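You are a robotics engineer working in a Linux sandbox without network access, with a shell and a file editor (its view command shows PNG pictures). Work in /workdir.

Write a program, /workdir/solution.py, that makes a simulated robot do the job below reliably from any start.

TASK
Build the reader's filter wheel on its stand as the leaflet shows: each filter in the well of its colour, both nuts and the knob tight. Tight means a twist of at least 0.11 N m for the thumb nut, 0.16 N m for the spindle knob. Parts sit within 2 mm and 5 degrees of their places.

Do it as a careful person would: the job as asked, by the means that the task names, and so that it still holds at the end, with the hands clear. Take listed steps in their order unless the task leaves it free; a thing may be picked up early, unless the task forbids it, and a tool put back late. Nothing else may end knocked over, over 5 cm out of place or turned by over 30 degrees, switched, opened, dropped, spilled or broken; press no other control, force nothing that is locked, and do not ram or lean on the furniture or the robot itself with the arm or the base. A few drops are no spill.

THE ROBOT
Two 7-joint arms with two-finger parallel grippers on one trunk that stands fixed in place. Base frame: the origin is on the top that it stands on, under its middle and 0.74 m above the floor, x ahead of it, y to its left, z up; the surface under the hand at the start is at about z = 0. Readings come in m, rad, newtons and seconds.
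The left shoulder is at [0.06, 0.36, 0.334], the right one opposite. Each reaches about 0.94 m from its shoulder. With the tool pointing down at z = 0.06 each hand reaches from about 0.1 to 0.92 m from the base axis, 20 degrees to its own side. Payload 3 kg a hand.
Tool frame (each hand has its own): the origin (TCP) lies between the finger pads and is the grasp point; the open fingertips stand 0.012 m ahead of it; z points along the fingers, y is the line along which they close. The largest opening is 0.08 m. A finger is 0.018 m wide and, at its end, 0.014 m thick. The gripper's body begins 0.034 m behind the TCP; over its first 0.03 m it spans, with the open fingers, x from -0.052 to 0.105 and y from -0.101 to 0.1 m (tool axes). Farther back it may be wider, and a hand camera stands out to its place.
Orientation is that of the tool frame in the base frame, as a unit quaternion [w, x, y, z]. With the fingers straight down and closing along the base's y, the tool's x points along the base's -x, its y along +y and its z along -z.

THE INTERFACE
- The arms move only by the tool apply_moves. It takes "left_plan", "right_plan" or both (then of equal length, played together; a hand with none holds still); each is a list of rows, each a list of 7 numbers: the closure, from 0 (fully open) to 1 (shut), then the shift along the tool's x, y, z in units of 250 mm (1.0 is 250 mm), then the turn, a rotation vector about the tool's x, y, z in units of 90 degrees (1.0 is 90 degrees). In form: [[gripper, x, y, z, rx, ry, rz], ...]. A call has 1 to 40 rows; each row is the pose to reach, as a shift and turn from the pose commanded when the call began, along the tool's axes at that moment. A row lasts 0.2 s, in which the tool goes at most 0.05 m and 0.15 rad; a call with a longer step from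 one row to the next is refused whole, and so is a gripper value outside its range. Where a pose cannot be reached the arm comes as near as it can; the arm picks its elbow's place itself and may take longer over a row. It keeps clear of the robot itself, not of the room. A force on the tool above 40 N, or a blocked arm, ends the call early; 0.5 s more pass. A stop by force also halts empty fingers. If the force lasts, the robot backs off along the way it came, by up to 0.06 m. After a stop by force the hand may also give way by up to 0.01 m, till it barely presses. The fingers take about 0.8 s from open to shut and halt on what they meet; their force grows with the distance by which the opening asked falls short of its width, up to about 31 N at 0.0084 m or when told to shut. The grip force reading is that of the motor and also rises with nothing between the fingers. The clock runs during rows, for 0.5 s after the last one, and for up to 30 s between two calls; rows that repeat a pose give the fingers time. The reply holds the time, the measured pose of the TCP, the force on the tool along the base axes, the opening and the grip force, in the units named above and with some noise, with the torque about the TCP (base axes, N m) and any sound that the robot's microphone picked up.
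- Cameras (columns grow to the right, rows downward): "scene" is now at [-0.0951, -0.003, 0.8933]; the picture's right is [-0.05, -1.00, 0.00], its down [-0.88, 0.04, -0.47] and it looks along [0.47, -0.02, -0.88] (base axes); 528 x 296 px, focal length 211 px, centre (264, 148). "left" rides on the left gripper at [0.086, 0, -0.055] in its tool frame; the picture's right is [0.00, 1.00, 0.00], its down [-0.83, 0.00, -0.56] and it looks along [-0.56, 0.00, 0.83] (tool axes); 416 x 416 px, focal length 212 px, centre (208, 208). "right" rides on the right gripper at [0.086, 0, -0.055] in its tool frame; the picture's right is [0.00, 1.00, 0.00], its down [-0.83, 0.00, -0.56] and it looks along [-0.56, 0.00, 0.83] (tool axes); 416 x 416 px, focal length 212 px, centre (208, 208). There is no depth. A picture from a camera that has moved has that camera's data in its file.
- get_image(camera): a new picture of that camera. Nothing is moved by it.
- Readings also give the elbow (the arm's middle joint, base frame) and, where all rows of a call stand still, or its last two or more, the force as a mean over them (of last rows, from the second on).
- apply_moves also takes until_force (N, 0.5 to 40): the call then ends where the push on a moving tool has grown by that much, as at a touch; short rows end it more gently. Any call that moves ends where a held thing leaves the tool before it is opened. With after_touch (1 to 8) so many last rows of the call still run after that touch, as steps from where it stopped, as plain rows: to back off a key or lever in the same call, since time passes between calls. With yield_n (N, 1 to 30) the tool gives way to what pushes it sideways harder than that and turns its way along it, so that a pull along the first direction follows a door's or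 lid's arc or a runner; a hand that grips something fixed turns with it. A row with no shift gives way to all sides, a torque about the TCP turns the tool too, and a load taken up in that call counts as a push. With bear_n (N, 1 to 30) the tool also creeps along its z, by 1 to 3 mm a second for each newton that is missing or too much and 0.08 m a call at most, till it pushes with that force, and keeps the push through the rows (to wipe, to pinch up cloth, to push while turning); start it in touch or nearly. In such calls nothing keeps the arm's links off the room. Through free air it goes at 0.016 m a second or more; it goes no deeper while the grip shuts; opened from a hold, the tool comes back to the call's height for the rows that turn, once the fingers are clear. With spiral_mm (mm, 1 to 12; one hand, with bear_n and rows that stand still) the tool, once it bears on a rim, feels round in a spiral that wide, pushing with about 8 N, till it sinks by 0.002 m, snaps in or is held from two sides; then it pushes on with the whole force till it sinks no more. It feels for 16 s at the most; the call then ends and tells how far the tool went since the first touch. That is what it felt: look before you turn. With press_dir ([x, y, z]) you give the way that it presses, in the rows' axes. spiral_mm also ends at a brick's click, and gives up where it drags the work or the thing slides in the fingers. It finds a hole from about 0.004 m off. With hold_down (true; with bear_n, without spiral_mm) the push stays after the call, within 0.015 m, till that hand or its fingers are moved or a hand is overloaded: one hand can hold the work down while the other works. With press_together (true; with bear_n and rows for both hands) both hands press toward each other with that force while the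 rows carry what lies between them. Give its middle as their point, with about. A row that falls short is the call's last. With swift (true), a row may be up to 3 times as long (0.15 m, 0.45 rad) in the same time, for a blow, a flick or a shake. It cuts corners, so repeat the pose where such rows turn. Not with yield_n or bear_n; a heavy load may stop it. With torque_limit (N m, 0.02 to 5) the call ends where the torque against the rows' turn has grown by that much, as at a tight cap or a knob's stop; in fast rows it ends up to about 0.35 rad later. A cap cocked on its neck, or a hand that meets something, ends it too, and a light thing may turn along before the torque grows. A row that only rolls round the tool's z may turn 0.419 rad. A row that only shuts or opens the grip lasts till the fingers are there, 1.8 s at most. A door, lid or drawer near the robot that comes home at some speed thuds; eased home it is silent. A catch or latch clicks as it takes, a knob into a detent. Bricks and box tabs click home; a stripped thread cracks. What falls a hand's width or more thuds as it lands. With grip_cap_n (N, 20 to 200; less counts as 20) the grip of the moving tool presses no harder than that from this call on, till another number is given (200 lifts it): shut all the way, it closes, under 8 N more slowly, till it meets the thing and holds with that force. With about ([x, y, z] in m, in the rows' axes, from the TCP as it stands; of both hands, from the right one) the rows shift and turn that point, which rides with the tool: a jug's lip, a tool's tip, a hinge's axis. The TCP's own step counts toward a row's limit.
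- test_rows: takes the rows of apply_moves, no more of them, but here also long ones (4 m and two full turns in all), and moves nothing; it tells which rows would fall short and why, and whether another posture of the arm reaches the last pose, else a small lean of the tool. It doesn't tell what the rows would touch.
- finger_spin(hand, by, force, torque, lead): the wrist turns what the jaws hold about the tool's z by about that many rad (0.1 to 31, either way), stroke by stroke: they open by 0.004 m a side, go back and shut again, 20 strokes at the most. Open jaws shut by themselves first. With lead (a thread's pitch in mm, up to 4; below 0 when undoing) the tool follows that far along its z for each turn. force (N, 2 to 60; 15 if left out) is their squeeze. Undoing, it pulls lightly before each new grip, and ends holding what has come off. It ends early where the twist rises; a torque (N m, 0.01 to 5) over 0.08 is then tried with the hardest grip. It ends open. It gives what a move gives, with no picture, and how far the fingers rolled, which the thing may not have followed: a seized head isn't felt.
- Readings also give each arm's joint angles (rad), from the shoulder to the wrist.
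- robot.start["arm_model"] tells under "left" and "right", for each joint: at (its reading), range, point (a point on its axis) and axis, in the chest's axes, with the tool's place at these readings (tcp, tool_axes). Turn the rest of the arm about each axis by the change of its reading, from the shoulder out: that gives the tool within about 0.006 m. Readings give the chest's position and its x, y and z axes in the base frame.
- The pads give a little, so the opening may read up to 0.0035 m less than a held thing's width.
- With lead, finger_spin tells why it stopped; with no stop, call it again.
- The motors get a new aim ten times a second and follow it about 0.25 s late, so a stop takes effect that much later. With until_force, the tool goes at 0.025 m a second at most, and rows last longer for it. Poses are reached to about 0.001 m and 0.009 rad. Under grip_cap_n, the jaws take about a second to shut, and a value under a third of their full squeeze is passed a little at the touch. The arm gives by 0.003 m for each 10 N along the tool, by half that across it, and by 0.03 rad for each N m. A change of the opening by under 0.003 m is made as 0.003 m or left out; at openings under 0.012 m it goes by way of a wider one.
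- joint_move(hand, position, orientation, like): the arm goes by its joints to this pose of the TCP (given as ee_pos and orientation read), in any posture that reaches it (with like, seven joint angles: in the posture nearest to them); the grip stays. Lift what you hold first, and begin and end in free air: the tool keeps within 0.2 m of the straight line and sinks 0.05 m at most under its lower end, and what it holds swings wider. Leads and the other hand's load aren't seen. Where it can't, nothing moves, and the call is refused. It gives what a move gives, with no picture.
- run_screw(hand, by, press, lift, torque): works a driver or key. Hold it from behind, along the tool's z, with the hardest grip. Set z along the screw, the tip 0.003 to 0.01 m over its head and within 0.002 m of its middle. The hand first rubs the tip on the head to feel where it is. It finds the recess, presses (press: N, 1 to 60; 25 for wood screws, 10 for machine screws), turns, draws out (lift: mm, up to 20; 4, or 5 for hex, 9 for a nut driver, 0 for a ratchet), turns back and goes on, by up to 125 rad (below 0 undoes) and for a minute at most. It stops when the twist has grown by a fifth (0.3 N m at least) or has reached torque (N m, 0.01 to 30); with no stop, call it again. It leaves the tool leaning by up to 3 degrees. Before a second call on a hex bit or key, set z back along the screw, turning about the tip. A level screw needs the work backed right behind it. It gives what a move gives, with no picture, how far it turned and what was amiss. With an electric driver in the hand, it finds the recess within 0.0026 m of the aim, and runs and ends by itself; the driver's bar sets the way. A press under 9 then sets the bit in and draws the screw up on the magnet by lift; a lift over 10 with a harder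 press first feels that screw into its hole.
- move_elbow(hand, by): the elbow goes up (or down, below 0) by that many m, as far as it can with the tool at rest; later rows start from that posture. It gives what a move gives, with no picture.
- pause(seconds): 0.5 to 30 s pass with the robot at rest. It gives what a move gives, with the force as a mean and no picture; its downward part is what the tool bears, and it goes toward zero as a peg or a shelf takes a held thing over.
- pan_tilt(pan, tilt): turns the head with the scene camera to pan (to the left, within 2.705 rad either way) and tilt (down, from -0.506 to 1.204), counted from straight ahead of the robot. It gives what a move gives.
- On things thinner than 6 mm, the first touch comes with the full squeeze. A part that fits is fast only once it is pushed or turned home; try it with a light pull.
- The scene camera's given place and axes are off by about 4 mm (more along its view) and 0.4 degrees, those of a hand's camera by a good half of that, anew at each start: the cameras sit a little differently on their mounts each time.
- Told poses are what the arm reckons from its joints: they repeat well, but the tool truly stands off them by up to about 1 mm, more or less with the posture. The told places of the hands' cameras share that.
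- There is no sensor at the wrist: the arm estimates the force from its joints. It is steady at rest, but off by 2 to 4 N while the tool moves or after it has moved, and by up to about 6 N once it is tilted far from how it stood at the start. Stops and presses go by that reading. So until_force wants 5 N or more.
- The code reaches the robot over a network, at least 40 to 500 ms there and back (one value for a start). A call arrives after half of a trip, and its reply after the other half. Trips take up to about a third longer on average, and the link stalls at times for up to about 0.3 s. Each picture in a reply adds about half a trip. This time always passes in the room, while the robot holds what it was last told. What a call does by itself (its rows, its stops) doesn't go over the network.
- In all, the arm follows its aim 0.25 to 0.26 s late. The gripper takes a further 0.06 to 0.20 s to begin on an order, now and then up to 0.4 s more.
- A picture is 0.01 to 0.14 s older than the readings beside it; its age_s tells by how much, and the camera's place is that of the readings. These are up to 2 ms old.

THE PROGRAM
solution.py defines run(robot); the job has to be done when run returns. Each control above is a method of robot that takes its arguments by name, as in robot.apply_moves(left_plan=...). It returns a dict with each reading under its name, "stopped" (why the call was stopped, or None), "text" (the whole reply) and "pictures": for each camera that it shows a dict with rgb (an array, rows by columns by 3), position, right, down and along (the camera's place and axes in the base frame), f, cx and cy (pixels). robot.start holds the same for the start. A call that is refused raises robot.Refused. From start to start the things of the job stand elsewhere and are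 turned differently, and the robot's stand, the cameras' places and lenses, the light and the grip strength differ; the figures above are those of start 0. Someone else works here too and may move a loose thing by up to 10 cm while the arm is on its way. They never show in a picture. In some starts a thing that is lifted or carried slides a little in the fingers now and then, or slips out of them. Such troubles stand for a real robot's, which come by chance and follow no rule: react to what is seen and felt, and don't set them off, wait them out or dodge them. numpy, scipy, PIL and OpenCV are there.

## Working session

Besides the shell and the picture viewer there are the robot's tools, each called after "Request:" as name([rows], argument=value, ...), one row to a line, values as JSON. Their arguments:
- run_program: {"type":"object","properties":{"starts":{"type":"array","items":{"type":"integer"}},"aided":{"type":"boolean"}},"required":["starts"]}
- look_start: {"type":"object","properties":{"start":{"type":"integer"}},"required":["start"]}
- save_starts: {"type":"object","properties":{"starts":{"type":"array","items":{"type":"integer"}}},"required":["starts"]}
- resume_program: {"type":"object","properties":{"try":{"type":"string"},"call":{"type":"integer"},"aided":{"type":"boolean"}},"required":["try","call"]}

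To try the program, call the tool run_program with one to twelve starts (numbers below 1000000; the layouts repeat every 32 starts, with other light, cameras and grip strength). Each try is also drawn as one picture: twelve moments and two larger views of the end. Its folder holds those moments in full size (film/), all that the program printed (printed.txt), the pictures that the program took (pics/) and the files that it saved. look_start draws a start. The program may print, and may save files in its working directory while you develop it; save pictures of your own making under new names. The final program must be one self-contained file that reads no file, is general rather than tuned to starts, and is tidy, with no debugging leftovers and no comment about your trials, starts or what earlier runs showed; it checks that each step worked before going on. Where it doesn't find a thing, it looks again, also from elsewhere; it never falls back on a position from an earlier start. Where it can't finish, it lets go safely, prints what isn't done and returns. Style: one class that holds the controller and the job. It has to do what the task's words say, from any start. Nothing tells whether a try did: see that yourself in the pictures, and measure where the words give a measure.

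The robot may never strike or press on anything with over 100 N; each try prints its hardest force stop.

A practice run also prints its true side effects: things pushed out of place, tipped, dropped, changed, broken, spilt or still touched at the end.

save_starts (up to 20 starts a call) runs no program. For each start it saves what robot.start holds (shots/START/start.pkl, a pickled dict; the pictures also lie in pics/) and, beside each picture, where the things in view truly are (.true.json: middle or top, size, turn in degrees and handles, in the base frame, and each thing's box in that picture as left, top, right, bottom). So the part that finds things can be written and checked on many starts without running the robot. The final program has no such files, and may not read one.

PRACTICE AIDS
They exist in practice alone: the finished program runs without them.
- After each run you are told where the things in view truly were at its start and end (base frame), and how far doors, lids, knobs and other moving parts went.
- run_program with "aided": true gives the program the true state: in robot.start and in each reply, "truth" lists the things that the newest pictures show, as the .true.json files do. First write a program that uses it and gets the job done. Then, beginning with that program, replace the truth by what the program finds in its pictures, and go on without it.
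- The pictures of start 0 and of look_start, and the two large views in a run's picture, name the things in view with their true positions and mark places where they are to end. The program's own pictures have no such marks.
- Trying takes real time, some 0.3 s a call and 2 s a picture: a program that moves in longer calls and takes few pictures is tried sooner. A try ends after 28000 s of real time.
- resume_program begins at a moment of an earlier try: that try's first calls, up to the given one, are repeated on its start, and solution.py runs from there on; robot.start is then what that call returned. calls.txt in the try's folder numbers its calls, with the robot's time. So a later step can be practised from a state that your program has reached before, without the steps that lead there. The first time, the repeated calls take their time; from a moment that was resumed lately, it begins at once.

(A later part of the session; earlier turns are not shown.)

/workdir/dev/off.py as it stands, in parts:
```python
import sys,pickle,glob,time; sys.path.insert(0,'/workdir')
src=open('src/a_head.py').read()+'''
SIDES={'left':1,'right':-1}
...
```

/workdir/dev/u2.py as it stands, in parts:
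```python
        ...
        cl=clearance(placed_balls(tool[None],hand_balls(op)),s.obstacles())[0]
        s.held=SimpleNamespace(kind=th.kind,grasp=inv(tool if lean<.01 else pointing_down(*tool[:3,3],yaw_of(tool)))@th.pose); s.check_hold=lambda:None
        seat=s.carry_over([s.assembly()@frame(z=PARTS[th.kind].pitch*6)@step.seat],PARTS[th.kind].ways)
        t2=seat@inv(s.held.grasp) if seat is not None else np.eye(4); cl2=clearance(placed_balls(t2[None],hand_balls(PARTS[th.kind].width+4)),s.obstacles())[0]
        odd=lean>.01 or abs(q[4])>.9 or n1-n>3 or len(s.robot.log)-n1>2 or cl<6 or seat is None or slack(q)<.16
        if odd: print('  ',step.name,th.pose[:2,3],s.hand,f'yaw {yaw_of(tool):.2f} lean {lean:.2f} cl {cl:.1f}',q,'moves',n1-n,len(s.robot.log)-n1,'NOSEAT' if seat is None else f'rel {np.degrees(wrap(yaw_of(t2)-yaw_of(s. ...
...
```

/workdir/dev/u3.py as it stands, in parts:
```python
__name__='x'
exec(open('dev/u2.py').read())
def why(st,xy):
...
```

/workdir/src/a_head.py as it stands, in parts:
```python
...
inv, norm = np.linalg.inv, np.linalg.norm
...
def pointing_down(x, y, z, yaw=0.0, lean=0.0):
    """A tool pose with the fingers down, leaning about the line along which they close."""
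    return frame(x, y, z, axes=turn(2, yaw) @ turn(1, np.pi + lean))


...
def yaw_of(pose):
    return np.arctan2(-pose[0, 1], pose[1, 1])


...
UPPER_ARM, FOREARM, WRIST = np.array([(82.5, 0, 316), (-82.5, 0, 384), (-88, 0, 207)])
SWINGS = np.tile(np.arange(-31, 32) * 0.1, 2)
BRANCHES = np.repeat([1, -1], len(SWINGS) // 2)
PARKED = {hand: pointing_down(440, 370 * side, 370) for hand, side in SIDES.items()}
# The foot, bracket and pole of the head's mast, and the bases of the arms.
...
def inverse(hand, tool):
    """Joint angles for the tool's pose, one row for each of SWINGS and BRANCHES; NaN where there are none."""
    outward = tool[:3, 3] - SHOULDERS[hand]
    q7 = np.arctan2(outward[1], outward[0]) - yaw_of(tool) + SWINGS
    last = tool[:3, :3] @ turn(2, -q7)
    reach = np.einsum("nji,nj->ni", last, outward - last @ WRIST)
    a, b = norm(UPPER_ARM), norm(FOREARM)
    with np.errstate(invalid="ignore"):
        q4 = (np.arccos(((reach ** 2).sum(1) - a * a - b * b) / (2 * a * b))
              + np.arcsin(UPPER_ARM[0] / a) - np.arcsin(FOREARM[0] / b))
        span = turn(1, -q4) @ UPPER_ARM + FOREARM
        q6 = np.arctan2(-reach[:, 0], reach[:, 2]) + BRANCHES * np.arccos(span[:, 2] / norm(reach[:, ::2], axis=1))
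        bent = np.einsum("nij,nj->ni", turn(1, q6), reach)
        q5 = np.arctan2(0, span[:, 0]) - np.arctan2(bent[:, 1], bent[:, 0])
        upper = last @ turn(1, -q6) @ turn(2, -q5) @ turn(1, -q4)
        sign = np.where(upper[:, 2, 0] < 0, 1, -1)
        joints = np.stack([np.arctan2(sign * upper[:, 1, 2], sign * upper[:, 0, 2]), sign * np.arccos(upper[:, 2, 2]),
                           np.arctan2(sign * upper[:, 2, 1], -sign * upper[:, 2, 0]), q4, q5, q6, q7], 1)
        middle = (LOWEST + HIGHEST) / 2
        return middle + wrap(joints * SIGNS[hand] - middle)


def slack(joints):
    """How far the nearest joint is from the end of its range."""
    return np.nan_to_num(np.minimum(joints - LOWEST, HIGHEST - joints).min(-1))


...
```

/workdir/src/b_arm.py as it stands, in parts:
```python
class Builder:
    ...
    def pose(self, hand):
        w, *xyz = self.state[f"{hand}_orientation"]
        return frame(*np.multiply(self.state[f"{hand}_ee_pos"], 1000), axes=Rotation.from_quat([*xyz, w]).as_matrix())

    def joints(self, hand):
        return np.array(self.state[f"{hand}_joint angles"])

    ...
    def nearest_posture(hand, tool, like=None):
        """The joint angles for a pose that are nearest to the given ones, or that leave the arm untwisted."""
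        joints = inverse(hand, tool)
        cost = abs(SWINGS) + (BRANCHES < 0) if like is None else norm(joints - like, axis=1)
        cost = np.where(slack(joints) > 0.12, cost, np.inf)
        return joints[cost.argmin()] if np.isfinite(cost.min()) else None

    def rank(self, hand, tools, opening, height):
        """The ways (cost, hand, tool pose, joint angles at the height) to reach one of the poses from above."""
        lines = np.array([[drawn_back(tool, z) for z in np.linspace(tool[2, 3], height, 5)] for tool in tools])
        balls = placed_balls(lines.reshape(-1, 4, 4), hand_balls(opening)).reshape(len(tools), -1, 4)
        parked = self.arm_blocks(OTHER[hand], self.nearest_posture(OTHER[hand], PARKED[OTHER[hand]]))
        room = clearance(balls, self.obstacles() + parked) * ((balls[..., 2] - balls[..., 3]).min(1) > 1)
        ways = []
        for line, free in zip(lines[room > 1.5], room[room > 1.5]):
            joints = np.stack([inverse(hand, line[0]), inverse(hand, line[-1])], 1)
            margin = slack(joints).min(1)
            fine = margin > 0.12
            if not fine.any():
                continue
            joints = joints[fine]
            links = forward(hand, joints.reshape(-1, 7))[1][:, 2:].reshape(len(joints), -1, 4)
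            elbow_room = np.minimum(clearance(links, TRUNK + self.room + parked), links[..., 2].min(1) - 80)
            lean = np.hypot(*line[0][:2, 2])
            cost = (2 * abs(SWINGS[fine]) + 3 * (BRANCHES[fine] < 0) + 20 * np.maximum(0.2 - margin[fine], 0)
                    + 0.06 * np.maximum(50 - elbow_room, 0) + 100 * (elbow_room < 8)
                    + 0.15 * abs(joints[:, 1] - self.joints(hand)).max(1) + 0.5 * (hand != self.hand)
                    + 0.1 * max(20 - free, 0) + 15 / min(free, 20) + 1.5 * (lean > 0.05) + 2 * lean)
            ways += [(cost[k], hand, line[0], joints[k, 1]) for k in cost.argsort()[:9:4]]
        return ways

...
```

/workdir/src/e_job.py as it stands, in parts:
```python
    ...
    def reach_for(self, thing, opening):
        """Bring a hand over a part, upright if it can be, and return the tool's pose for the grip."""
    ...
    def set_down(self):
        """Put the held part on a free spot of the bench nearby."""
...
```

```bash
cd /workdir; python3 - <<'E'
s=open('src/a_head.py').read()
s=s.replace('''def slack(joints):''','''def twist(joints):
    """How far a posture is from the plain one, with the elbow up and the whole arm in one plane."""
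    q2, q3, q5 = joints[..., 1], joints[..., 2], joints[..., 4]
    return 3 * abs(np.sin(q2) * np.sin(q3)) + 0.3 * abs(q3) + abs(q5)


def slack(joints):''')
s=s.replace("""SWINGS = np.tile(np.arange(-31, 32) * 0.1, 2)
BRANCHES = np.repeat([1, -1], len(SWINGS) // 2)
""","")
s=s.replace('''    """Joint angles for the tool's pose, one row for each of SWINGS and BRANCHES; NaN where there are none."""
''','''    """Joint angles for the tool's pose, a row for each way that the wrist may stand; NaN where there are none."""
    swings, branches = np.tile(np.arange(-31, 32) * 0.1, 2), np.repeat([1, -1], 63)
''').replace("+ SWINGS","+ swings").replace("+ BRANCHES *","+ branches *")
open('src/a_head.py','w').write(s)
s=open('src/b_arm.py').read()
s=s.replace("abs(SWINGS) + (BRANCHES < 0) if","twist(joints) if").replace("2 * abs(SWINGS[fine]) + 3 * (BRANCHES[fine] < 0) +","twist(joints).max(1) +")
open('src/b_arm.py','w').write(s)
s=open('dev/u2.py').read()
s=s.replace("        s.held=SimpleNamespace(kind=th.kind,grasp=inv(tool if lean<.01 else pointing_down(*tool[:3,3],yaw_of(tool)))@th.pose); s.check_hold=lambda:None\n",
"""        s.held=SimpleNamespace(kind=th.kind,grasp=inv(tool)@th.pose,tint=0j); s.check_hold=lambda:None; s.play=lambda *a,**k:None
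        if lean>.01:
            h0=s.hand; t1=time.time()
            try: s.set_down()
            except Failure as e: print('  FAILDOWN',step.name,th.pose[:2,3],e); s.held=None; s.done.append(step); continue
            t2=s.loose.pop(); print('  ',step.name,th.pose[:2,3],h0,f'yaw {yaw_of(tool):.2f} lean {lean:.2f} cl {cl:.1f}',q,'moves',n1-n,len(s.robot.log)-n1,'down at',t2.pose[:2,3],s.joints(s.hand),f'{time.time()-t1:.1f}s')
            th=t2; n=len(s.robot.log); tool=s.reach_for(th,op); q=s.joints(s.hand); lean=np.arccos(-tool[2,2]); n1=len(s.robot.log); cl=99
            s.held=SimpleNamespace(kind=th.kind,grasp=inv(tool)@th.pose,tint=0j)
""").replace(" or slack(q)<.16","")
open('dev/u2.py','w').write(s)
E
python3 dev/u2.py 0 1 2 3 4 5 6 7 8 9 10 11 12 13 14 15
```

```text
start 0 [330. -55.]
   red filter [ 244. -454.] right yaw -0.52 lean 0.65 cl 32.4 [-0.95  0.06  0.45  2.59 -0.01  1.15  0.04] moves 2 1 down at [ 393.41 -417.62] [-0.87  0.18  0.86  2.5  -0.47  1.17 -0.18] 0.1s
   yellow filter [ 199. -339.] left yaw -2.09 lean 0.35 cl 21.4 [ 0.66  0.71  0.68  1.89 -0.32  0.46 -0.66] moves 2 1 down at [ 220.35 -264.75] [ 0.74  0.56  0.55  2.05 -0.03  0.38 -0.88] 0.1s
    9.6 s 42 moves rrrrllllrrrlllllrrrrrrrlllllllllllllllrrrr
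start 1 [330. -55.]
   teal filter [ 213. -293.] left yaw -2.62 lean 0.20 cl 18.5 [ 0.72  0.69  0.61  1.79 -0.27  0.74 -1.21] moves 2 1 down at [ 211.3  -260.43] [ 0.93  0.52  0.39  2.   -0.09  0.52 -0.77] 0.1s
   violet filter [ 349. -429.] right yaw -0.26 lean 0.20 cl 20.9 [-0.2  -0.15 -0.04  2.84 -0.    0.66  0.03] moves 2 1 down at [ 399.57 -451.3 ] [-0.51 -0.07  0.24  2.74  0.11  0.67  0.16] 0.0s
   yellow filter [ 225. -367.] right yaw -0.00 lean 0.80 cl 8.8 [ 0.13  0.14 -0.14  2.51  0.    1.29 -0.02] moves 1 1 down at [ 499.42 -417.4 ] [-0.22  0.49 -0.02  1.95  0.22  1.49  0.18] 0.1s
    6.7 s 39 moves rrrrlllllllrrrrrrrrrrrrrrrrrlllllrrrrrr
start 2 [330.  45.]
   red filter [ 320. -333.] left yaw -1.31 lean 0.20 cl 41.0 [ 1.16  0.67  0.05  1.7  -0.01  0.58 -0.1 ] moves 3 1 down at [ 308.7  -300.43] [ 1.15  0.64  0.07  1.75 -0.14  0.56  0.26] 0.0s
   red filter [ 308.7  -300.43] left yaw -1.57 lean 0.20 cl 99.0 [ 1.16  0.59  0.04  1.84  0.11  0.54 -0.47] moves 1 0 NOSEAT
   green filter [ 132. -208.] left yaw -2.88 lean 0.20 cl 17.0 [ 1.11  0.38  0.26  2.16  0.18  0.62 -1.68] moves 1 1 down at [ 222.6 -200. ] [ 1.14  0.43  0.11  2.04  0.21  0.75 -2.06] 0.0s
   thumb nut 2 [ 167. -257.] left yaw -2.09 lean 0.20 cl 41.9 [ 1.09  0.43  0.27  2.12  0.06  0.46 -0.82] moves 2 1 down at [ 211.3  -220.43] [ 1.16  0.4   0.14  2.14  0.2   0.47 -0.98] 0.0s
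    6.8 s 39 moves rrrrrrrrrrrlllllllllllllllrrrllllllllll
start 3 [330.  45.]
   wheel [137. 195.] right yaw -0.26 lean 0.20 cl 47.8 [1.08 0.35 0.29 2.2  0.18 0.6  1.46] moves 1 1 down at [217.56 229.86] [0.91 0.48 0.38 2.03 0.04 0.62 1.73] 0.1s
   white filter [ 394. -317.] left yaw -1.05 lean 0.35 cl 22.0 [ 1.18  0.63 -0.06  1.84  0.02  0.33  0.07] moves 1 1 down at [ 379.65 -244.75] [ 1.12  0.55 -0.04  1.97  0.01  0.27  0.04] 0.1s
   thumb nut 2 [ 116. -103.] left yaw -0.52 lean 0.35 cl 24.4 [0.95 0.31 0.36 2.23 0.18 0.88 0.65] moves 2 1 down at [ 220.35 -155.25] [ 1.06  0.46  0.2   1.96 -0.02  1.08  0.22] 0.1s
   drive pulley [ 214. -335.] right yaw 0.26 lean 0.80 cl 23.1 [ 0.61  0.12 -0.38  2.54  0.01  1.28 -0.06] moves 2 1 down at [ 454.8 -340. ] [-0.06  0.39  0.1   2.1  -0.    1.44  0.05] 0.1s
    12.4 s 44 moves rrrrrrrrrrllllllrrrrrrrrrlllllrrrlllllrrrrrr
start 4 [330. -55.]
   red filter [ 328. -482.] right yaw -0.52 lean 0.35 cl 58.6 [ 0.35 -0.05 -0.81  2.68 -0.01  0.85  0.08] moves 1 1 down at [ 395.25 -480.35] [ 0.61  0.03 -0.97  2.61  0.1   0.86  0.08] 0.1s
   retaining plate [382. 345.] left yaw -0.00 lean 0.20 cl 83.0 [ 0.17 -0.09 -0.13  2.76 -0.01  0.67  0.04] moves 1 1 down at [422.6 340. ] [ 0.38 -0.04 -0.34  2.7  -0.01  0.68  0.05] 0.1s
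   thumb nut 1 [ 283. -406.] left yaw -1.57 lean 0.35 cl 20.8 [ 0.85  0.82  0.47  1.6  -0.41  0.49 -0.1 ] moves 1 1 down at [ 280.  -379.3] [ 0.87  0.85  0.47  1.53 -0.42  0.52 -0.09] 0.0s
   thumb nut 1 [ 280.  -379.3] right yaw -1.57 lean 0.80 cl 99.0 [ 0.74  0.7  -1.55  2.68  0.98  1.6  -0.11] moves 3 2 rel 15 cl 10.6
   drive pulley [ 180. -274.] left yaw -1.83 lean 0.35 cl 32.0 [ 0.88  0.44  0.45  2.23  0.01  0.21 -0.58] moves 2 1 down at [ 200.  -199.3] [ 0.96  0.35  0.34  2.36 -0.07  0.11 -0.25] 0.1s
   spindle knob [ 188. -408.] right yaw -0.26 lean 0.80 cl 22.6 [ 0.34  0.07 -0.62  2.62  0.01  1.26 -0.05] moves 2 1 down at [ 399.42 -497.4 ] [-0.34  0.31 -0.09  2.23  0.09  1.39  0.04] 0.0s
    12.4 s 47 moves rrrrrrrrrrrrrrrrrrrrrrllllllllllrrrrrrlllllrrrr
start 5 [230.  95.]
   wheel [315. 283.] right yaw 1.31 lean 0.20 cl 49.0 [ 1.13  0.55  0.06  1.9  -0.02  0.49 -0.12] moves 2 1 down at [300.   279.73] [ 1.18  0.59  0.03  1.84  0.11  0.53 -0.46] 0.0s
   violet filter [ 102. -131.] left yaw -0.26 lean 0.35 cl 30.9 [ 1.37  0.3  -0.04  2.23  0.43  0.84  0.74] moves 2 1 down at [ 200.  -239.3] [ 1.05  0.42  0.27  2.23 -0.06  0.17 -3.37] 0.0s
   violet filter [ 200.  -239.3] left yaw 1.57 lean 0.00 cl 99.0 [ 0.76  0.57  0.61  1.95 -0.46  0.76 -3.07] moves 1 0 NOSEAT
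   red filter [  16. -122.] left yaw -0.26 lean 0.80 cl 21.2 [ 1.24  0.49 -0.02  1.97  0.66  1.29  0.56] moves 2 2 down at [ 257.4  -180.58] [0.04 0.71 1.12 2.33 0.84 0.13 1.15] 0.1s
   red filter [ 257.4  -180.58] right yaw -0.00 lean 0.80 cl 99.0 [ 0.82  0.31 -0.45  2.28  0.38  1.38  0.11] moves 2 0 NOSEAT
   orange filter [ 105. -234.] left yaw -2.36 lean 0.35 cl 26.6 [ 0.68  0.43  0.71  2.3   0.08  0.33 -1.12] moves 2 1 down at [ 200.  -239.3] [ 1.14  0.42  0.19  2.23  0.07  0.17 -0.33] 0.0s
   retaining plate [223. 555.] left yaw -0.00 lean 0.50 cl 23.0 [-1.4  -0.12  0.85  2.75 -0.22  0.91 -0.4 ] moves 1 1 down at [340.91 460.  ] [-1.35 -0.1   1.1   2.7  -0.05  0.97 -0.24] 0.1s
   retaining plate [340.91 460.  ] left yaw 0.26 lean 0.20 cl 99.0 [-0.45 -0.15  0.13  2.84  0.01  0.65 -0.07] moves 1 1 rel -83 cl 6.4
   thumb nut 2 [84. 23.] left yaw -0.00 lean 0.65 cl 2.5 [-0.43  0.29  1.41  2.65  0.35  0.84  0.74] moves 2 1 down at [ 300.   -124.76] [ 1.14  0.63  0.07  1.68 -0.26  1.46 -0.25] 0.1s
   thumb nut 2 [ 300.   -124.76] left yaw -0.00 lean 0.00 cl 99.0 [ 1.11  0.3  -0.    2.26  0.    0.58  1.11] moves 1 0 NOSEAT
   drive pulley [ 365. -235.] left yaw -1.05 lean 0.20 cl 36.5 [ 1.13  0.49 -0.03  2.01  0.01  0.44  0.05] moves 1 1 down at [ 348.7  -200.43] [ 1.13  0.45 -0.03  2.08  0.01  0.41  0.05] 0.0s
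    16.0 s 52 moves rrrrrrrrrrrrrlllllrrrllllrrlllllllllllllllllllllllll
start 6 [280.  -5.]
   wheel [143. 202.] right yaw 2.62 lean 0.20 cl 72.6 [ 1.29  0.33  0.07  2.22  0.32  0.55 -1.53] moves 1 1 down at [217.56 189.86] [ 1.23  0.36  0.04  2.16  0.33  0.6  -1.63] 0.0s
   teal filter [ 357. -343.] right yaw -0.00 lean 0.20 cl 34.7 [ 0.13 -0.15 -0.09  2.84 -0.01  0.65  0.05] moves 1 1 down at [ 402.6 -340. ] [ 0.21 -0.09 -0.16  2.76 -0.01  0.67  0.06] 0.1s
   red filter [ 309. -429.] right yaw -0.26 lean 0.50 cl 63.0 [-0.05  0.02 -0.21  2.61  0.    1.01 -0.01] moves 2 1 down at [ 440.91 -440.  ] [-0.18  0.18  0.01  2.39 -0.1   1.07 -0.1 ] 0.1s
   orange filter [ 94. -60.] right yaw 0.26 lean 0.65 cl 20.4 [ 1.6   0.1  -0.58  2.56  0.55  1.08  0.34] moves 1 1 down at [242.38 213.41] [ 1.29  0.86 -0.1   1.27  0.17  1.67  0.11] 0.0s
   green filter [ 219. -358.] left yaw -2.09 lean 0.35 cl 11.6 [ 0.67  0.77  0.67  1.78 -0.33  0.52 -0.68] moves 2 1 down at [ 260.35 -344.75] [ 0.79  0.79  0.54  1.65 -0.18  0.57 -0.8 ] 0.0s
   green filter [ 260.35 -344.75] left yaw -1.57 lean 0.35 cl 99.0 [ 1.01  0.6   0.26  1.92 -0.08  0.32 -0.29] moves 1 0 NOSEAT
   thumb nut 2 [  74. -239.] left yaw -2.36 lean 0.50 cl 24.1 [ 0.46  0.5   0.93  2.38  0.23  0.2  -1.3 ] moves 1 1 down at [ 252.75 -349.54] [ 0.75  0.89  0.59  1.49  0.07  0.81 -1.52] 0.0s
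   thumb nut 2 [ 252.75 -349.54] left yaw -1.57 lean 0.35 cl 99.0 [ 0.94  0.62  0.34  1.9  -0.22  0.33 -0.18] moves 1 1 rel -60 cl 10.6
   drive pulley [ 375. -244.] left yaw 2.09 lean 0.20 cl 29.9 [ 1.12  0.52 -0.03  1.96  0.01  0.46 -3.1 ] moves 1 1 down at [ 348.7  -200.43] [ 1.13  0.45 -0.03  2.08  0.01  0.41 -3.09] 0.0s
    11.9 s 47 moves rrrrrrrrrrlllllllrrrrrrrrrrrlllllllllllllllllrr
start 7 [330.  45.]
   red filter [ 376. -317.] right yaw -0.26 lean 0.20 cl 24.0 [ 0.2  -0.1  -0.11  2.78  0.09  0.65  0.27] moves 1 1 down at [ 419.57 -308.7 ] [-0.1  -0.04  0.27  2.71 -0.09  0.66 -0.28] 0.0s
   yellow filter [  77. -110.] left yaw -0.26 lean 0.50 cl 38.7 [ 1.3   0.31 -0.02  2.21  0.53  0.97  0.64] moves 1 1 down at [ 252.75 -150.46] [ 1.26  0.52 -0.15  1.86  0.36  1.23  0.38] 0.0s
   yellow filter [ 252.75 -150.46] left yaw 3.14 lean 0.50 cl 99.0 [ 0.91  0.33  0.52  2.28 -1.03  0.79 -0.91] moves 1 0 NOSEAT
   thumb nut 2 [ 127. -229.] left yaw -2.62 lean 0.20 cl 44.0 [ 0.96  0.42  0.43  2.15  0.04  0.55 -1.3 ] moves 1 1 down at [ 200.  -197.4] [ 1.11  0.34  0.2   2.28 -0.03  0.34 -0.25] 0.1s
    6.5 s 38 moves rrrrrrrrrrrrrrrrlllllllllllllllllrrrrr
start 8 [330.  45.]
   wheel [227. 296.] right yaw 1.57 lean 0.35 cl 24.3 [ 1.11  0.48  0.19  2.12  0.07  0.22 -0.36] moves 1 1 down at [220.  223.5] [ 1.05  0.4   0.25  2.25  0.06  0.16 -0.37] 0.0s
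   violet filter [ 587. -223.] right yaw 0.79 lean 0.35 cl 21.2 [-0.65  0.29  0.81  2.56  0.1   0.11 -0.78] moves 2 1 down at [ 484.75 -280.35] [-1.12  0.15  1.24  2.83  0.01 -0.05 -0.44] 0.0s
   green filter [ 245. -346.] right yaw 0.26 lean 0.80 cl 22.6 [-0.02  0.18  0.2   2.45 -0.09  1.32 -0.01] moves 1 1 down at [ 474.8 -320. ] [ 0.23  0.45 -0.17  2.02  0.11  1.48 -0.01] 0.0s
   thumb nut 2 [ 106. -201.] left yaw -2.88 lean 0.20 cl 21.6 [ 1.37  0.34  0.04  2.2   0.33  0.61 -1.73] moves 1 1 down at [ 222.6 -200. ] [ 1.14  0.43  0.11  2.04  0.21  0.75 -2.06] 0.0s
    6.7 s 40 moves rrrrrrrrrrrrrrrrrrrrrrrrrrrlllllllllllll
start 9 [330. -55.]
   yellow filter [ 135. -254.] left yaw -2.36 lean 0.20 cl 25.3 [ 0.9   0.47  0.5   2.11 -0.1   0.51 -0.94] moves 1 1 down at [ 211.3  -220.43] [ 0.99  0.42  0.31  2.15  0.06  0.46 -0.88] 0.0s
   green filter [ 235. -511.] right yaw -0.26 lean 0.65 cl 41.4 [-0.62  0.08  0.11  2.55 -0.17  1.15 -0.12] moves 2 1 down at [ 393.41 -502.38] [-0.23  0.22 -0.2   2.35  0.1   1.23  0.02] 0.0s
   thumb nut 2 [ 209. -311.] left yaw -1.83 lean 0.35 cl 14.5 [ 0.92  0.53  0.39  2.06  0.01  0.29 -0.61] moves 2 1 down at [ 200.  -219.3] [ 1.09  0.38  0.23  2.3   0.06  0.14 -0.34] 0.0s
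    5.2 s 40 moves rrrrrrrrrrrlllllllllrrrrrlllrrrlllllllrr
start 11 [330.  45.]
   wheel [356. 250.] right yaw 1.05 lean 0.20 cl 58.4 [ 1.16  0.52 -0.04  1.96  0.01  0.46  0.07] moves 1 1 down at [329.86 222.44] [ 1.19  0.48 -0.05  2.02  0.01  0.44  0.09] 0.0s
   blue filter [ 311. -374.] right yaw -0.52 lean 0.50 cl 30.9 [-0.23 -0.02  0.01  2.67  0.17  0.98  0.17] moves 1 1 down at [ 420.91 -400.  ] [ 0.38  0.13 -0.47  2.47  0.02  1.05 -0.11] 0.0s
   red filter [126.  35.] right yaw 0.79 lean 0.65 cl 21.3 [ 1.41  0.45 -0.22  1.99  0.34  1.35  0.21] moves 1 1 down at [284.76 180.  ] [ 1.07  0.59 -0.07  1.77  0.61  1.24  0.66] 0.1s
   orange filter [114. -67.] right yaw 0.26 lean 0.35 cl 25.5 [ 1.46 -0.14 -0.3   2.82  0.36  0.71  0.6 ] moves 1 1 down at [220.35 -24.75] [ 0.59  0.06  0.53  2.56 -0.01  0.88  0.08] 0.1s
   yellow filter [ 131. -189.] left yaw 0.26 lean 0.20 cl 44.7 [1.32 0.32 0.05 2.22 0.32 0.61 1.36] moves 2 1 down at [ 219.57 -191.3 ] [1.11 0.44 0.15 2.   0.09 0.86 0.66] 0.1s
   thumb nut 2 [ 269. -325.] left yaw -1.31 lean 0.35 cl 27.4 [ 1.24  0.54  0.04  2.   -0.01  0.25 -0.04] moves 1 1 down at [ 260.  -279.3] [ 1.06  0.53  0.2   2.01  0.06  0.27 -0.41] 0.0s
   drive pulley [ 568. -198.] right yaw 1.05 lean 0.20 cl 17.7 [-0.11  0.23  0.36  2.44  0.18  0.35 -0.97] moves 2 1 down at [ 500.43 -231.3 ] [-0.05  0.09  0.33  2.67  0.1   0.19 -0.34] 0.0s
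    12.2 s 45 moves rrrrrrrrrrrrrrrrrrrrrrrrlllllllllllllllrrrrrr
start 12 [330.  45.]
   yellow filter [ 134. -233.] left yaw -2.36 lean 0.20 cl 42.3 [ 1.18  0.38  0.22  2.18  0.19  0.48 -1.14] moves 1 1 down at [ 200.  -197.4] [ 1.11  0.34  0.2   2.28 -0.03  0.34 -0.25] 0.1s
   none thumb nut 2
    3.5 s 34 moves rrrrrrrrrrrlllllllllllrrrlllllllrr
start 13 [330. -55.]
   retaining plate [378. 369.] left yaw -0.00 lean 0.20 cl 59.0 [-0.09 -0.1   0.07  2.77  0.    0.66 -0.03] moves 1 1 down at [422.6 360. ] [-0.   -0.04  0.    2.7   0.    0.68 -0.  ] 0.1s
   drive pulley [ 239. -505.] right yaw -0.52 lean 0.50 cl 38.1 [-0.05 -0.06 -0.58  2.71 -0.1   0.99 -0.02] moves 2 1 down at [ 352.75 -490.46] [ 0.75  0.05 -1.18  2.61  0.1   1.01  0.  ] 0.0s
   drive pulley [ 352.75 -490.46] right yaw -0.52 lean 0.20 cl 99.0 [-0.17 -0.09 -0.27  2.77 -0.01  0.67  0.1 ] moves 1 1 rel 45 cl 8.4
    5.9 s 36 moves rrrrrrrrrrrrrrrrllllllllllllllrrrrrr
start 14 [330.  45.]
   retaining plate [317. 438.] left yaw 0.26 lean 0.35 cl 84.2 [-0.4  -0.1   0.12  2.76  0.01  0.83 -0.03] moves 2 1 down at [395.25 460.35] [-1.17 -0.    0.85  2.64  0.09  0.85  0.13] 0.0s
   thumb nut 2 [ 215. -335.] right yaw 0.26 lean 0.80 cl 23.0 [ 0.6   0.12 -0.37  2.54  0.01  1.28 -0.06] moves 2 1 down at [ 454.8 -320. ] [ 0.23  0.4  -0.16  2.1   0.1   1.45 -0.  ] 0.0s
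   drive pulley [ 80. -50.] right yaw 0.52 lean 0.80 cl 12.9 [ 1.43  0.33 -0.37  2.25  0.49  1.37  0.21] moves 2 1 down at [319.42 142.6 ] [ 1.09  0.48 -0.24  2.02  1.03  1.14  0.7 ] 0.1s
   drive pulley [319.42 142.6 ] right yaw 1.57 lean 0.35 cl 99.0 [ 1.21  0.6  -0.05  1.7  -0.12  1.16 -0.34] moves 1 1 rel 60 cl 8.0
    8.5 s 46 moves rrrrrrrrrrlllllrrrrrrrrrrrrrlllllllrrrrrrrrrrr
start 15 [330. -55.]
   none red filter
   none orange filter
   none yellow filter
   none green filter
   none thumb nut 2
   drive pulley [ 127. -196.] left yaw 0.26 lean 0.20 cl 38.0 [1.34 0.34 0.04 2.2  0.33 0.62 1.37] moves 2 1 down at [ 222.6 -180. ] [ 1.36  0.38 -0.13  2.11  0.35  0.75  0.97] 0.0s
    2.5 s 25 moves rrrrrrrrrrrllllrrrlllllrr
```

```bash
cd /workdir && wc -l src/* dev/* | tail -60 && cat src/a_head.py
```

```text
    273 src/a_head.py
    221 src/b_arm.py
    143 src/c_vision.py
    165 src/d_find.py
    237 src/e_job.py
     36 dev/base.py
     79 dev/col.pkl
     58 dev/dbg.py
     38 dev/ik.py
     17 dev/kin.py
     20 dev/m1.py
     33 dev/m2.py
     32 dev/m3.py
     15 dev/m4.py
     52 dev/meas.py
      5 dev/mk.py
     44 dev/off.py
     59 dev/off2.py
     20 dev/p10.py
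     13 dev/p11.py
     17 dev/p6.py
     17 dev/p7.py
     38 dev/p8.py
     19 dev/p9.py
     29 dev/probe_common.py
      7 dev/q1.py
   2952 dev/rec.pkl
     18 dev/s.pkl
     19 dev/t1.py
     20 dev/t2.py
     35 dev/t3.py
     18 dev/t4.py
     11 dev/t5.py
     14 dev/t6.py
     29 dev/t7.py
     19 dev/u1.py
     38 dev/u2.py
     16 dev/u3.py
      9 dev/u4.py
     11 dev/w.pkl
   4896 total
"""Build the plate reader's filter wheel on its stand, in the order of the leaflet.

Lengths are in mm and angles in rad; poses are 4 x 4 matrices in the base frame.
Things are found by matching the edges of their known shapes in the pictures.
"""
from collections import namedtuple
from types import SimpleNamespace

import cv2
import numpy as np
from scipy.sparse.csgraph import dijkstra
from scipy.spatial.transform import Rotation

inv, norm = np.linalg.inv, np.linalg.norm


class Setback(Exception):
    """The step at hand has to be begun again."""


class Failure(Exception):
    """The job cannot go on."""


# -------------------------------------------------------------------- geometry

def turn(axis, angle):
    """Rotation matrices about the x (0), y (1) or z (2) axis."""
    angle = np.asarray(angle, float)
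    i, j = (axis + 1) % 3, (axis + 2) % 3
    out = np.zeros(angle.shape + (3, 3))
    out[..., axis, axis] = 1
    out[..., i, i] = out[..., j, j] = np.cos(angle)
    out[..., j, i], out[..., i, j] = np.sin(angle), -np.sin(angle)
    return out


def frame(x=0.0, y=0.0, z=0.0, yaw=0.0, axes=None):
    pose = np.eye(4)
    pose[:3, :3] = turn(2, yaw) if axes is None else axes
    pose[:3, 3] = x, y, z
    return pose


def pointing_down(x, y, z, yaw=0.0, lean=0.0):
    """A tool pose with the fingers down, leaning about the line along which they close."""
    return frame(x, y, z, axes=turn(2, yaw) @ turn(1, np.pi + lean))


def drawn_back(tool, height):
    """The tool's pose after it has gone back along its fingers to this height."""
    return tool @ frame(z=(height - tool[2, 3]) / tool[2, 2])


def carry(pose, points):
    return np.asarray(points) @ pose[:3, :3].T + pose[:3, 3]


def yaw_of(pose):
    return np.arctan2(-pose[0, 1], pose[1, 1])


def wrap(angle, period=2 * np.pi):
    return (angle + period / 2) % period - period / 2


def polar(radius, angle):
    return radius * np.cos(angle), radius * np.sin(angle)


def circle(radius, z, count):
    return np.stack([*polar(radius, np.arange(count) * 2 * np.pi / count), np.full(count, z)], 1)


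def gap(a, b):
    """Distance between two poses as seen from above."""
    return norm(a[:2, 3] - b[:2, 3])


def difference(a, b):
    """The shift and the rotation vector that lead from pose a to pose b, in a's axes."""
    change = inv(a) @ b
    return np.r_[change[:3, 3], Rotation.from_matrix(change[:3, :3]).as_rotvec()]


def square(half_x, half_y, z):
    corners = [(half_x, half_y, z), (-half_x, half_y, z), (-half_x, -half_y, z), (half_x, -half_y, z)]
    return [(*corners[k - 1], *corners[k]) for k in range(4)]


def block(pose, half_x, half_y, bottom, top, r=0):
    """An obstacle: a box in the pose's axes, grown sideways by r."""
    return inv(pose @ frame(z=(bottom + top) / 2)), np.array([half_x, half_y, (top - bottom) / 2]), r


def posts(solids):
    return [block(frame(x, y), 0, 0, bottom, top, r) for x, y, r, bottom, top in solids]


def clearance(balls, blocks):
    """The least distance from the blocks for each set of balls (x, y, z, r)."""
    least = np.full(balls.shape[:-2], np.inf)
    for inverse, half, r in blocks:
        out = np.maximum(abs(carry(inverse, balls[..., :3])) - half, 0)
        side = np.maximum(np.hypot(out[..., 0], out[..., 1]) - r, 0)
        least = np.minimum(least, (np.hypot(side, out[..., 2]) - balls[..., 3]).min(-1))
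    return least


def placed_balls(poses, balls):
    centres = balls[:, :3] @ poses[:, :3, :3].transpose(0, 2, 1) + poses[:, None, :3, 3]
    return np.dstack([centres, np.tile(balls[:, 3], (len(poses), 1))])


# -------------------------------------------------------------------- the robot

SIDES = {"left": 1, "right": -1}
OTHER = {"left": "right", "right": "left"}
SHOULDERS = {hand: np.array([60, 360 * side, 334.2]) for hand, side in SIDES.items()}
SIGNS = {"left": np.array([-1, 1, -1, 1, -1, 1, -1]), "right": np.ones(7)}
LOWEST = np.array([-2.862, -1.728, -2.862, 0.105, -2.862, -0.576, -3.648])
HIGHEST = np.array([2.862, 1.728, 2.862, 3.037, 2.862, 3.124, 2.077])
UPPER_ARM, FOREARM, WRIST = np.array([(82.5, 0, 316), (-82.5, 0, 384), (-88, 0, 207)])
PARKED = {hand: pointing_down(440, 370 * side, 370) for hand, side in SIDES.items()}
# The foot, bracket and pole of the head's mast, and the bases of the arms.
TRUNK = [block(frame(-5), 0, 0, 0, 62, 51), block(frame(-15), 82, 25, 83, 107, 3), block(frame(-50), 40, 0, 0, 1000, 22)]
for side in SIDES.values():
    TRUNK += posts([(60, 360 * side, r, 0, top) for r, top in ((73, 40), (65, 90), (59, 400))])
    TRUNK += [block(frame(-15, 360 * side), 70, y, 0, top, 8) for y, top in ((89, 15), (69, 90), (45, 140))]

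# What the hand's camera sees of each finger: outlines of (distance outward from the pad, z).
FINGER_SEEN = (((-1, 13), (15, 13), (-1, -9), (17, -9)), ((3, -8), (17, -4), (17, -30), (40, -30)))
MOUNT_LEEWAY = (2.5, 2.5, 3.5, 0.005, 0.005, 0.005)


def hand_balls(opening):
    """Balls (x, y, z, r) in the tool's frame that cover the fingers, the palm, the camera and the flange."""
    fingers = [(x, side * (opening / 2 + y), z, 4) for x in (-5, 5) for side in (1, -1)
               for y, z in ((4, 8), (10, 8), (10, -4), (16, -13), (22, -22), (22, -31))]
    palm = [(x, y, -40, 6) for x in (-15, 15) for y in np.linspace(-97, 97, 23)]
    palm += [(0, y, z, r) for y in np.linspace(-80, 80, 9) for z, r in ((-55, 21), (-85, 27))]
    camera = [(x, side * 7, z, r) for side in (1, -1)
              for x, z, r in ((90, -66, 16), (55, -82, 6), (-40, -56, 13), (-40, -72, 13))]
    flange = [(0, 0, -140, 47), (0, 0, -200, 50), (20, -72, -132, 26), (-20, -72, -132, 26)]
    return np.array(fingers + palm + camera + flange)


def forward(hand, joints):
    """For each row of joint angles the tool's pose, and balls that cover the arm's links (the shoulder's two first)."""
    q = (np.atleast_2d(joints) * SIGNS[hand]).T
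    upper = turn(2, q[0]) @ turn(1, q[1]) @ turn(2, q[2])
    fore = upper @ turn(1, q[3])
    twisted = fore @ turn(2, q[4])
    last = twisted @ turn(1, q[5])
    elbow = SHOULDERS[hand] + upper @ UPPER_ARM
    wrist = elbow + fore @ FOREARM
    tools = np.tile(np.eye(4), (q.shape[1], 1, 1))
    tools[:, :3, :3], tools[:, :3, 3] = last @ turn(2, q[6]), wrist + last @ WRIST
    balls = [(SHOULDERS[hand] + turn(2, q[0]) @ (0, y, 0), 62) for y in (70, -70)]
    balls += [(elbow + upper @ (-82.5, 0, -80), 60), (wrist, 55)]
    balls += [(elbow + upper @ (0, y, 0), 60) for y in (50, -50)]
    balls += [(wrist - fore @ (0, 0, z), 58) for z in (110, 200, 290)]
    balls += [(wrist + twisted @ (0, y, z), 48) for y in (72, -72) for z in (0, -80)]
    return tools, np.stack([np.c_[centre, np.full(len(centre), r)] for centre, r in balls], 1)


def inverse(hand, tool):
    """Joint angles for the tool's pose, a row for each way that the wrist may stand; NaN where there are none."""
    swings, branches = np.tile(np.arange(-31, 32) * 0.1, 2), np.repeat([1, -1], 63)
    outward = tool[:3, 3] - SHOULDERS[hand]
    q7 = np.arctan2(outward[1], outward[0]) - yaw_of(tool) + swings
    last = tool[:3, :3] @ turn(2, -q7)
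    reach = np.einsum("nji,nj->ni", last, outward - last @ WRIST)
    a, b = norm(UPPER_ARM), norm(FOREARM)
    with np.errstate(invalid="ignore"):
        q4 = (np.arccos(((reach ** 2).sum(1) - a * a - b * b) / (2 * a * b))
              + np.arcsin(UPPER_ARM[0] / a) - np.arcsin(FOREARM[0] / b))
        span = turn(1, -q4) @ UPPER_ARM + FOREARM
        q6 = np.arctan2(-reach[:, 0], reach[:, 2]) + branches * np.arccos(span[:, 2] / norm(reach[:, ::2], axis=1))
        bent = np.einsum("nij,nj->ni", turn(1, q6), reach)
        q5 = np.arctan2(0, span[:, 0]) - np.arctan2(bent[:, 1], bent[:, 0])
        upper = last @ turn(1, -q6) @ turn(2, -q5) @ turn(1, -q4)
        sign = np.where(upper[:, 2, 0] < 0, 1, -1)
        joints = np.stack([np.arctan2(sign * upper[:, 1, 2], sign * upper[:, 0, 2]), sign * np.arccos(upper[:, 2, 2]),
                           np.arctan2(sign * upper[:, 2, 1], -sign * upper[:, 2, 0]), q4, q5, q6, q7], 1)
        middle = (LOWEST + HIGHEST) / 2
        return middle + wrap(joints * SIGNS[hand] - middle)


def twist(joints):
    """How far a posture is from the plain one, with the elbow up and the whole arm in one plane."""
    q2, q3, q5 = joints[..., 1], joints[..., 2], joints[..., 4]
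    return 3 * abs(np.sin(q2) * np.sin(q3)) + 0.3 * abs(q3) + abs(q5)


def slack(joints):
    """How far the nearest joint is from the end of its range."""
    return np.nan_to_num(np.minimum(joints - LOWEST, HIGHEST - joints).min(-1))


# -------------------------------------------------------------------- the work

# A shape has upright cylinders (x, y, r, bottom, top), level circles (x, y, r, z) and lines (from, to).
# Screens are cylinders that only hide it.
Shape = namedtuple("Shape", "solids rings lines screens", defaults=([], [], [], []))

# The wheel's x axis runs through its index hole, and the stand's through its red pin.
HUES = {"red": 1, "orange": 22, "yellow": 53, "green": 131, "teal": 182, "blue": 225, "violet": 263}
WELLS = {colour: frame(yaw=np.radians(22.5 + 45 * k)) @ frame(52) for k, colour in enumerate([*HUES, "white"])}
STUDS = ((0, 63), (0, -63))
SPINDLE = [(0, 0, 5, 28, 74.5), (0, 0, 3, 74.5, 87)]
STUD_HOLES = Shape(rings=[(*at, 2.9, 2) for at in STUDS])
SHAPES = {
    "stand": Shape([(0, 0, 38, 8, 28), (31, 0, 2.4, 28, 39.5)] + SPINDLE,
                   [(x, y, 4, 9.5) for x in (-76, 76) for y in (-76, 76)], square(85, 85, 7.5)),
    "tray": Shape(lines=square(50, 95, 6)),
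    "leaflet": Shape(lines=[(0, -210, 2, 0, 210, 2), (0, -210, 2, 88, -210, 178), (0, 210, 2, 88, 210, 178)]),
    "wheel": Shape([(0, 0, 72, 0, 8), (0, 0, 18, 8, 33)] + [(*at, 2.5, 8, 31) for at in STUDS],
                   [(*at[:2, 3], 16.7, 8) for at in WELLS.values()] + [(0, 0, 5.15, 34), (31, 0, 2.85, 8)]),
    "plate": Shape([(0, 0, 72, 0, 2.5), (0, 0, 24, 2.5, 15)],
                   [(*at[:2, 3], 9.5, 2) for at in WELLS.values()] + STUD_HOLES.rings),
    "filter": Shape([(0, 0, 12.5, 0, 14)], [(0, 0, 9.6, 14)]),
    "nut": Shape([(0, 0, 10, 3, 14)], [(0, 0, 2.9, 14)]),
    "pulley": Shape([(0, 0, 21.3, 0, 14)], [(0, 0, 5.6, 14)]),
    "knob": Shape([(0, 0, 16, 4, 17)], [(0, 0, 13, 19)]),
}

# radius and top: its size. grip and width: the TCP's height over its underside, and its width there.
# entry: the height of its underside where it first meets the assembly. ways: in how many turns it fits.
# pitch and torque: its thread, and the twist to which it is tightened.
Part = namedtuple("Part", "radius top grip width entry ways pitch torque", defaults=(24, 0, 0))
PARTS = {
    "wheel": Part(72, 34, 30, 36, 88, 1),
    "plate": Part(72, 15, 16, 48, 63, 2),
    "filter": Part(12.5, 14, 19.5, 25, 40),
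    "nut": Part(10, 14, 16.5, 20, 61, pitch=0.8, torque=0.15),
    "pulley": Part(21.3, 14, 14.5, 43, 88),
    "knob": Part(16, 19, 17, 32, 88, pitch=1.0, torque=0.22),
}
DISCS = ("wheel", "plate")
THREAD_TURNS = 6

# The steps of the leaflet; a seat is the part's pose in the frame of the stand.
Step = namedtuple("Step", "name kind seat colour", defaults=(None,))
STEPS = [
    Step("wheel", "wheel", frame(z=28)),
    *[Step(f"{colour} filter", "filter", frame(z=31) @ WELLS[colour], colour)
      for colour in ("teal", "blue", "violet", "white", "red", "orange", "yellow", "green")],
    Step("retaining plate", "plate", frame(z=45)),
    *[Step(f"thumb nut {k + 1}", "nut", frame(*at, 48)) for k, at in enumerate(STUDS)],
    Step("drive pulley", "pulley", frame(z=62)),
    Step("spindle knob", "knob", frame(z=76.5)),
]

TRAVEL_HEIGHT = 130
ATTEMPTS = 12
# Tool poses (x, y, z, yaw) from which a hand's camera sees the stand, relative to it.
STAND_VIEWS = ((0, 0, 160, -0.8), (40, -50, 140, 0.2), (-30, 0, 200, 1.2), (40, 50, 140, 2.4), (0, 0, 160, 3.6))
# Tool poses (x, y, yaw) from which the bench is seen at first, and those used where a part is missing.
FIRST_VIEWS = {"right": [(260, -30, np.pi), (420, -400, np.pi), (400, -380, 0), (380, -20, 0)],
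               "left": [(420, 360, -np.pi), (420, 360, 0)]}
MORE_VIEWS = [(x, y, yaw) for x in (220, 420) for y in (-450, -200, 0, 200, 450) for yaw in (-1.6, 1.6)]


def moved(items, pose):
    """Cylinders or circles, set down at a level pose."""
    return [(*carry(pose, (x, y, 0))[:2], r, *np.add(heights, pose[2, 3])) for x, y, r, *heights in items]


def colour_of(tint):
    if abs(tint) < 0.11:
        return "white"
    return min(HUES, key=lambda name: abs(wrap(np.angle(tint) - np.radians(HUES[name]))))
```

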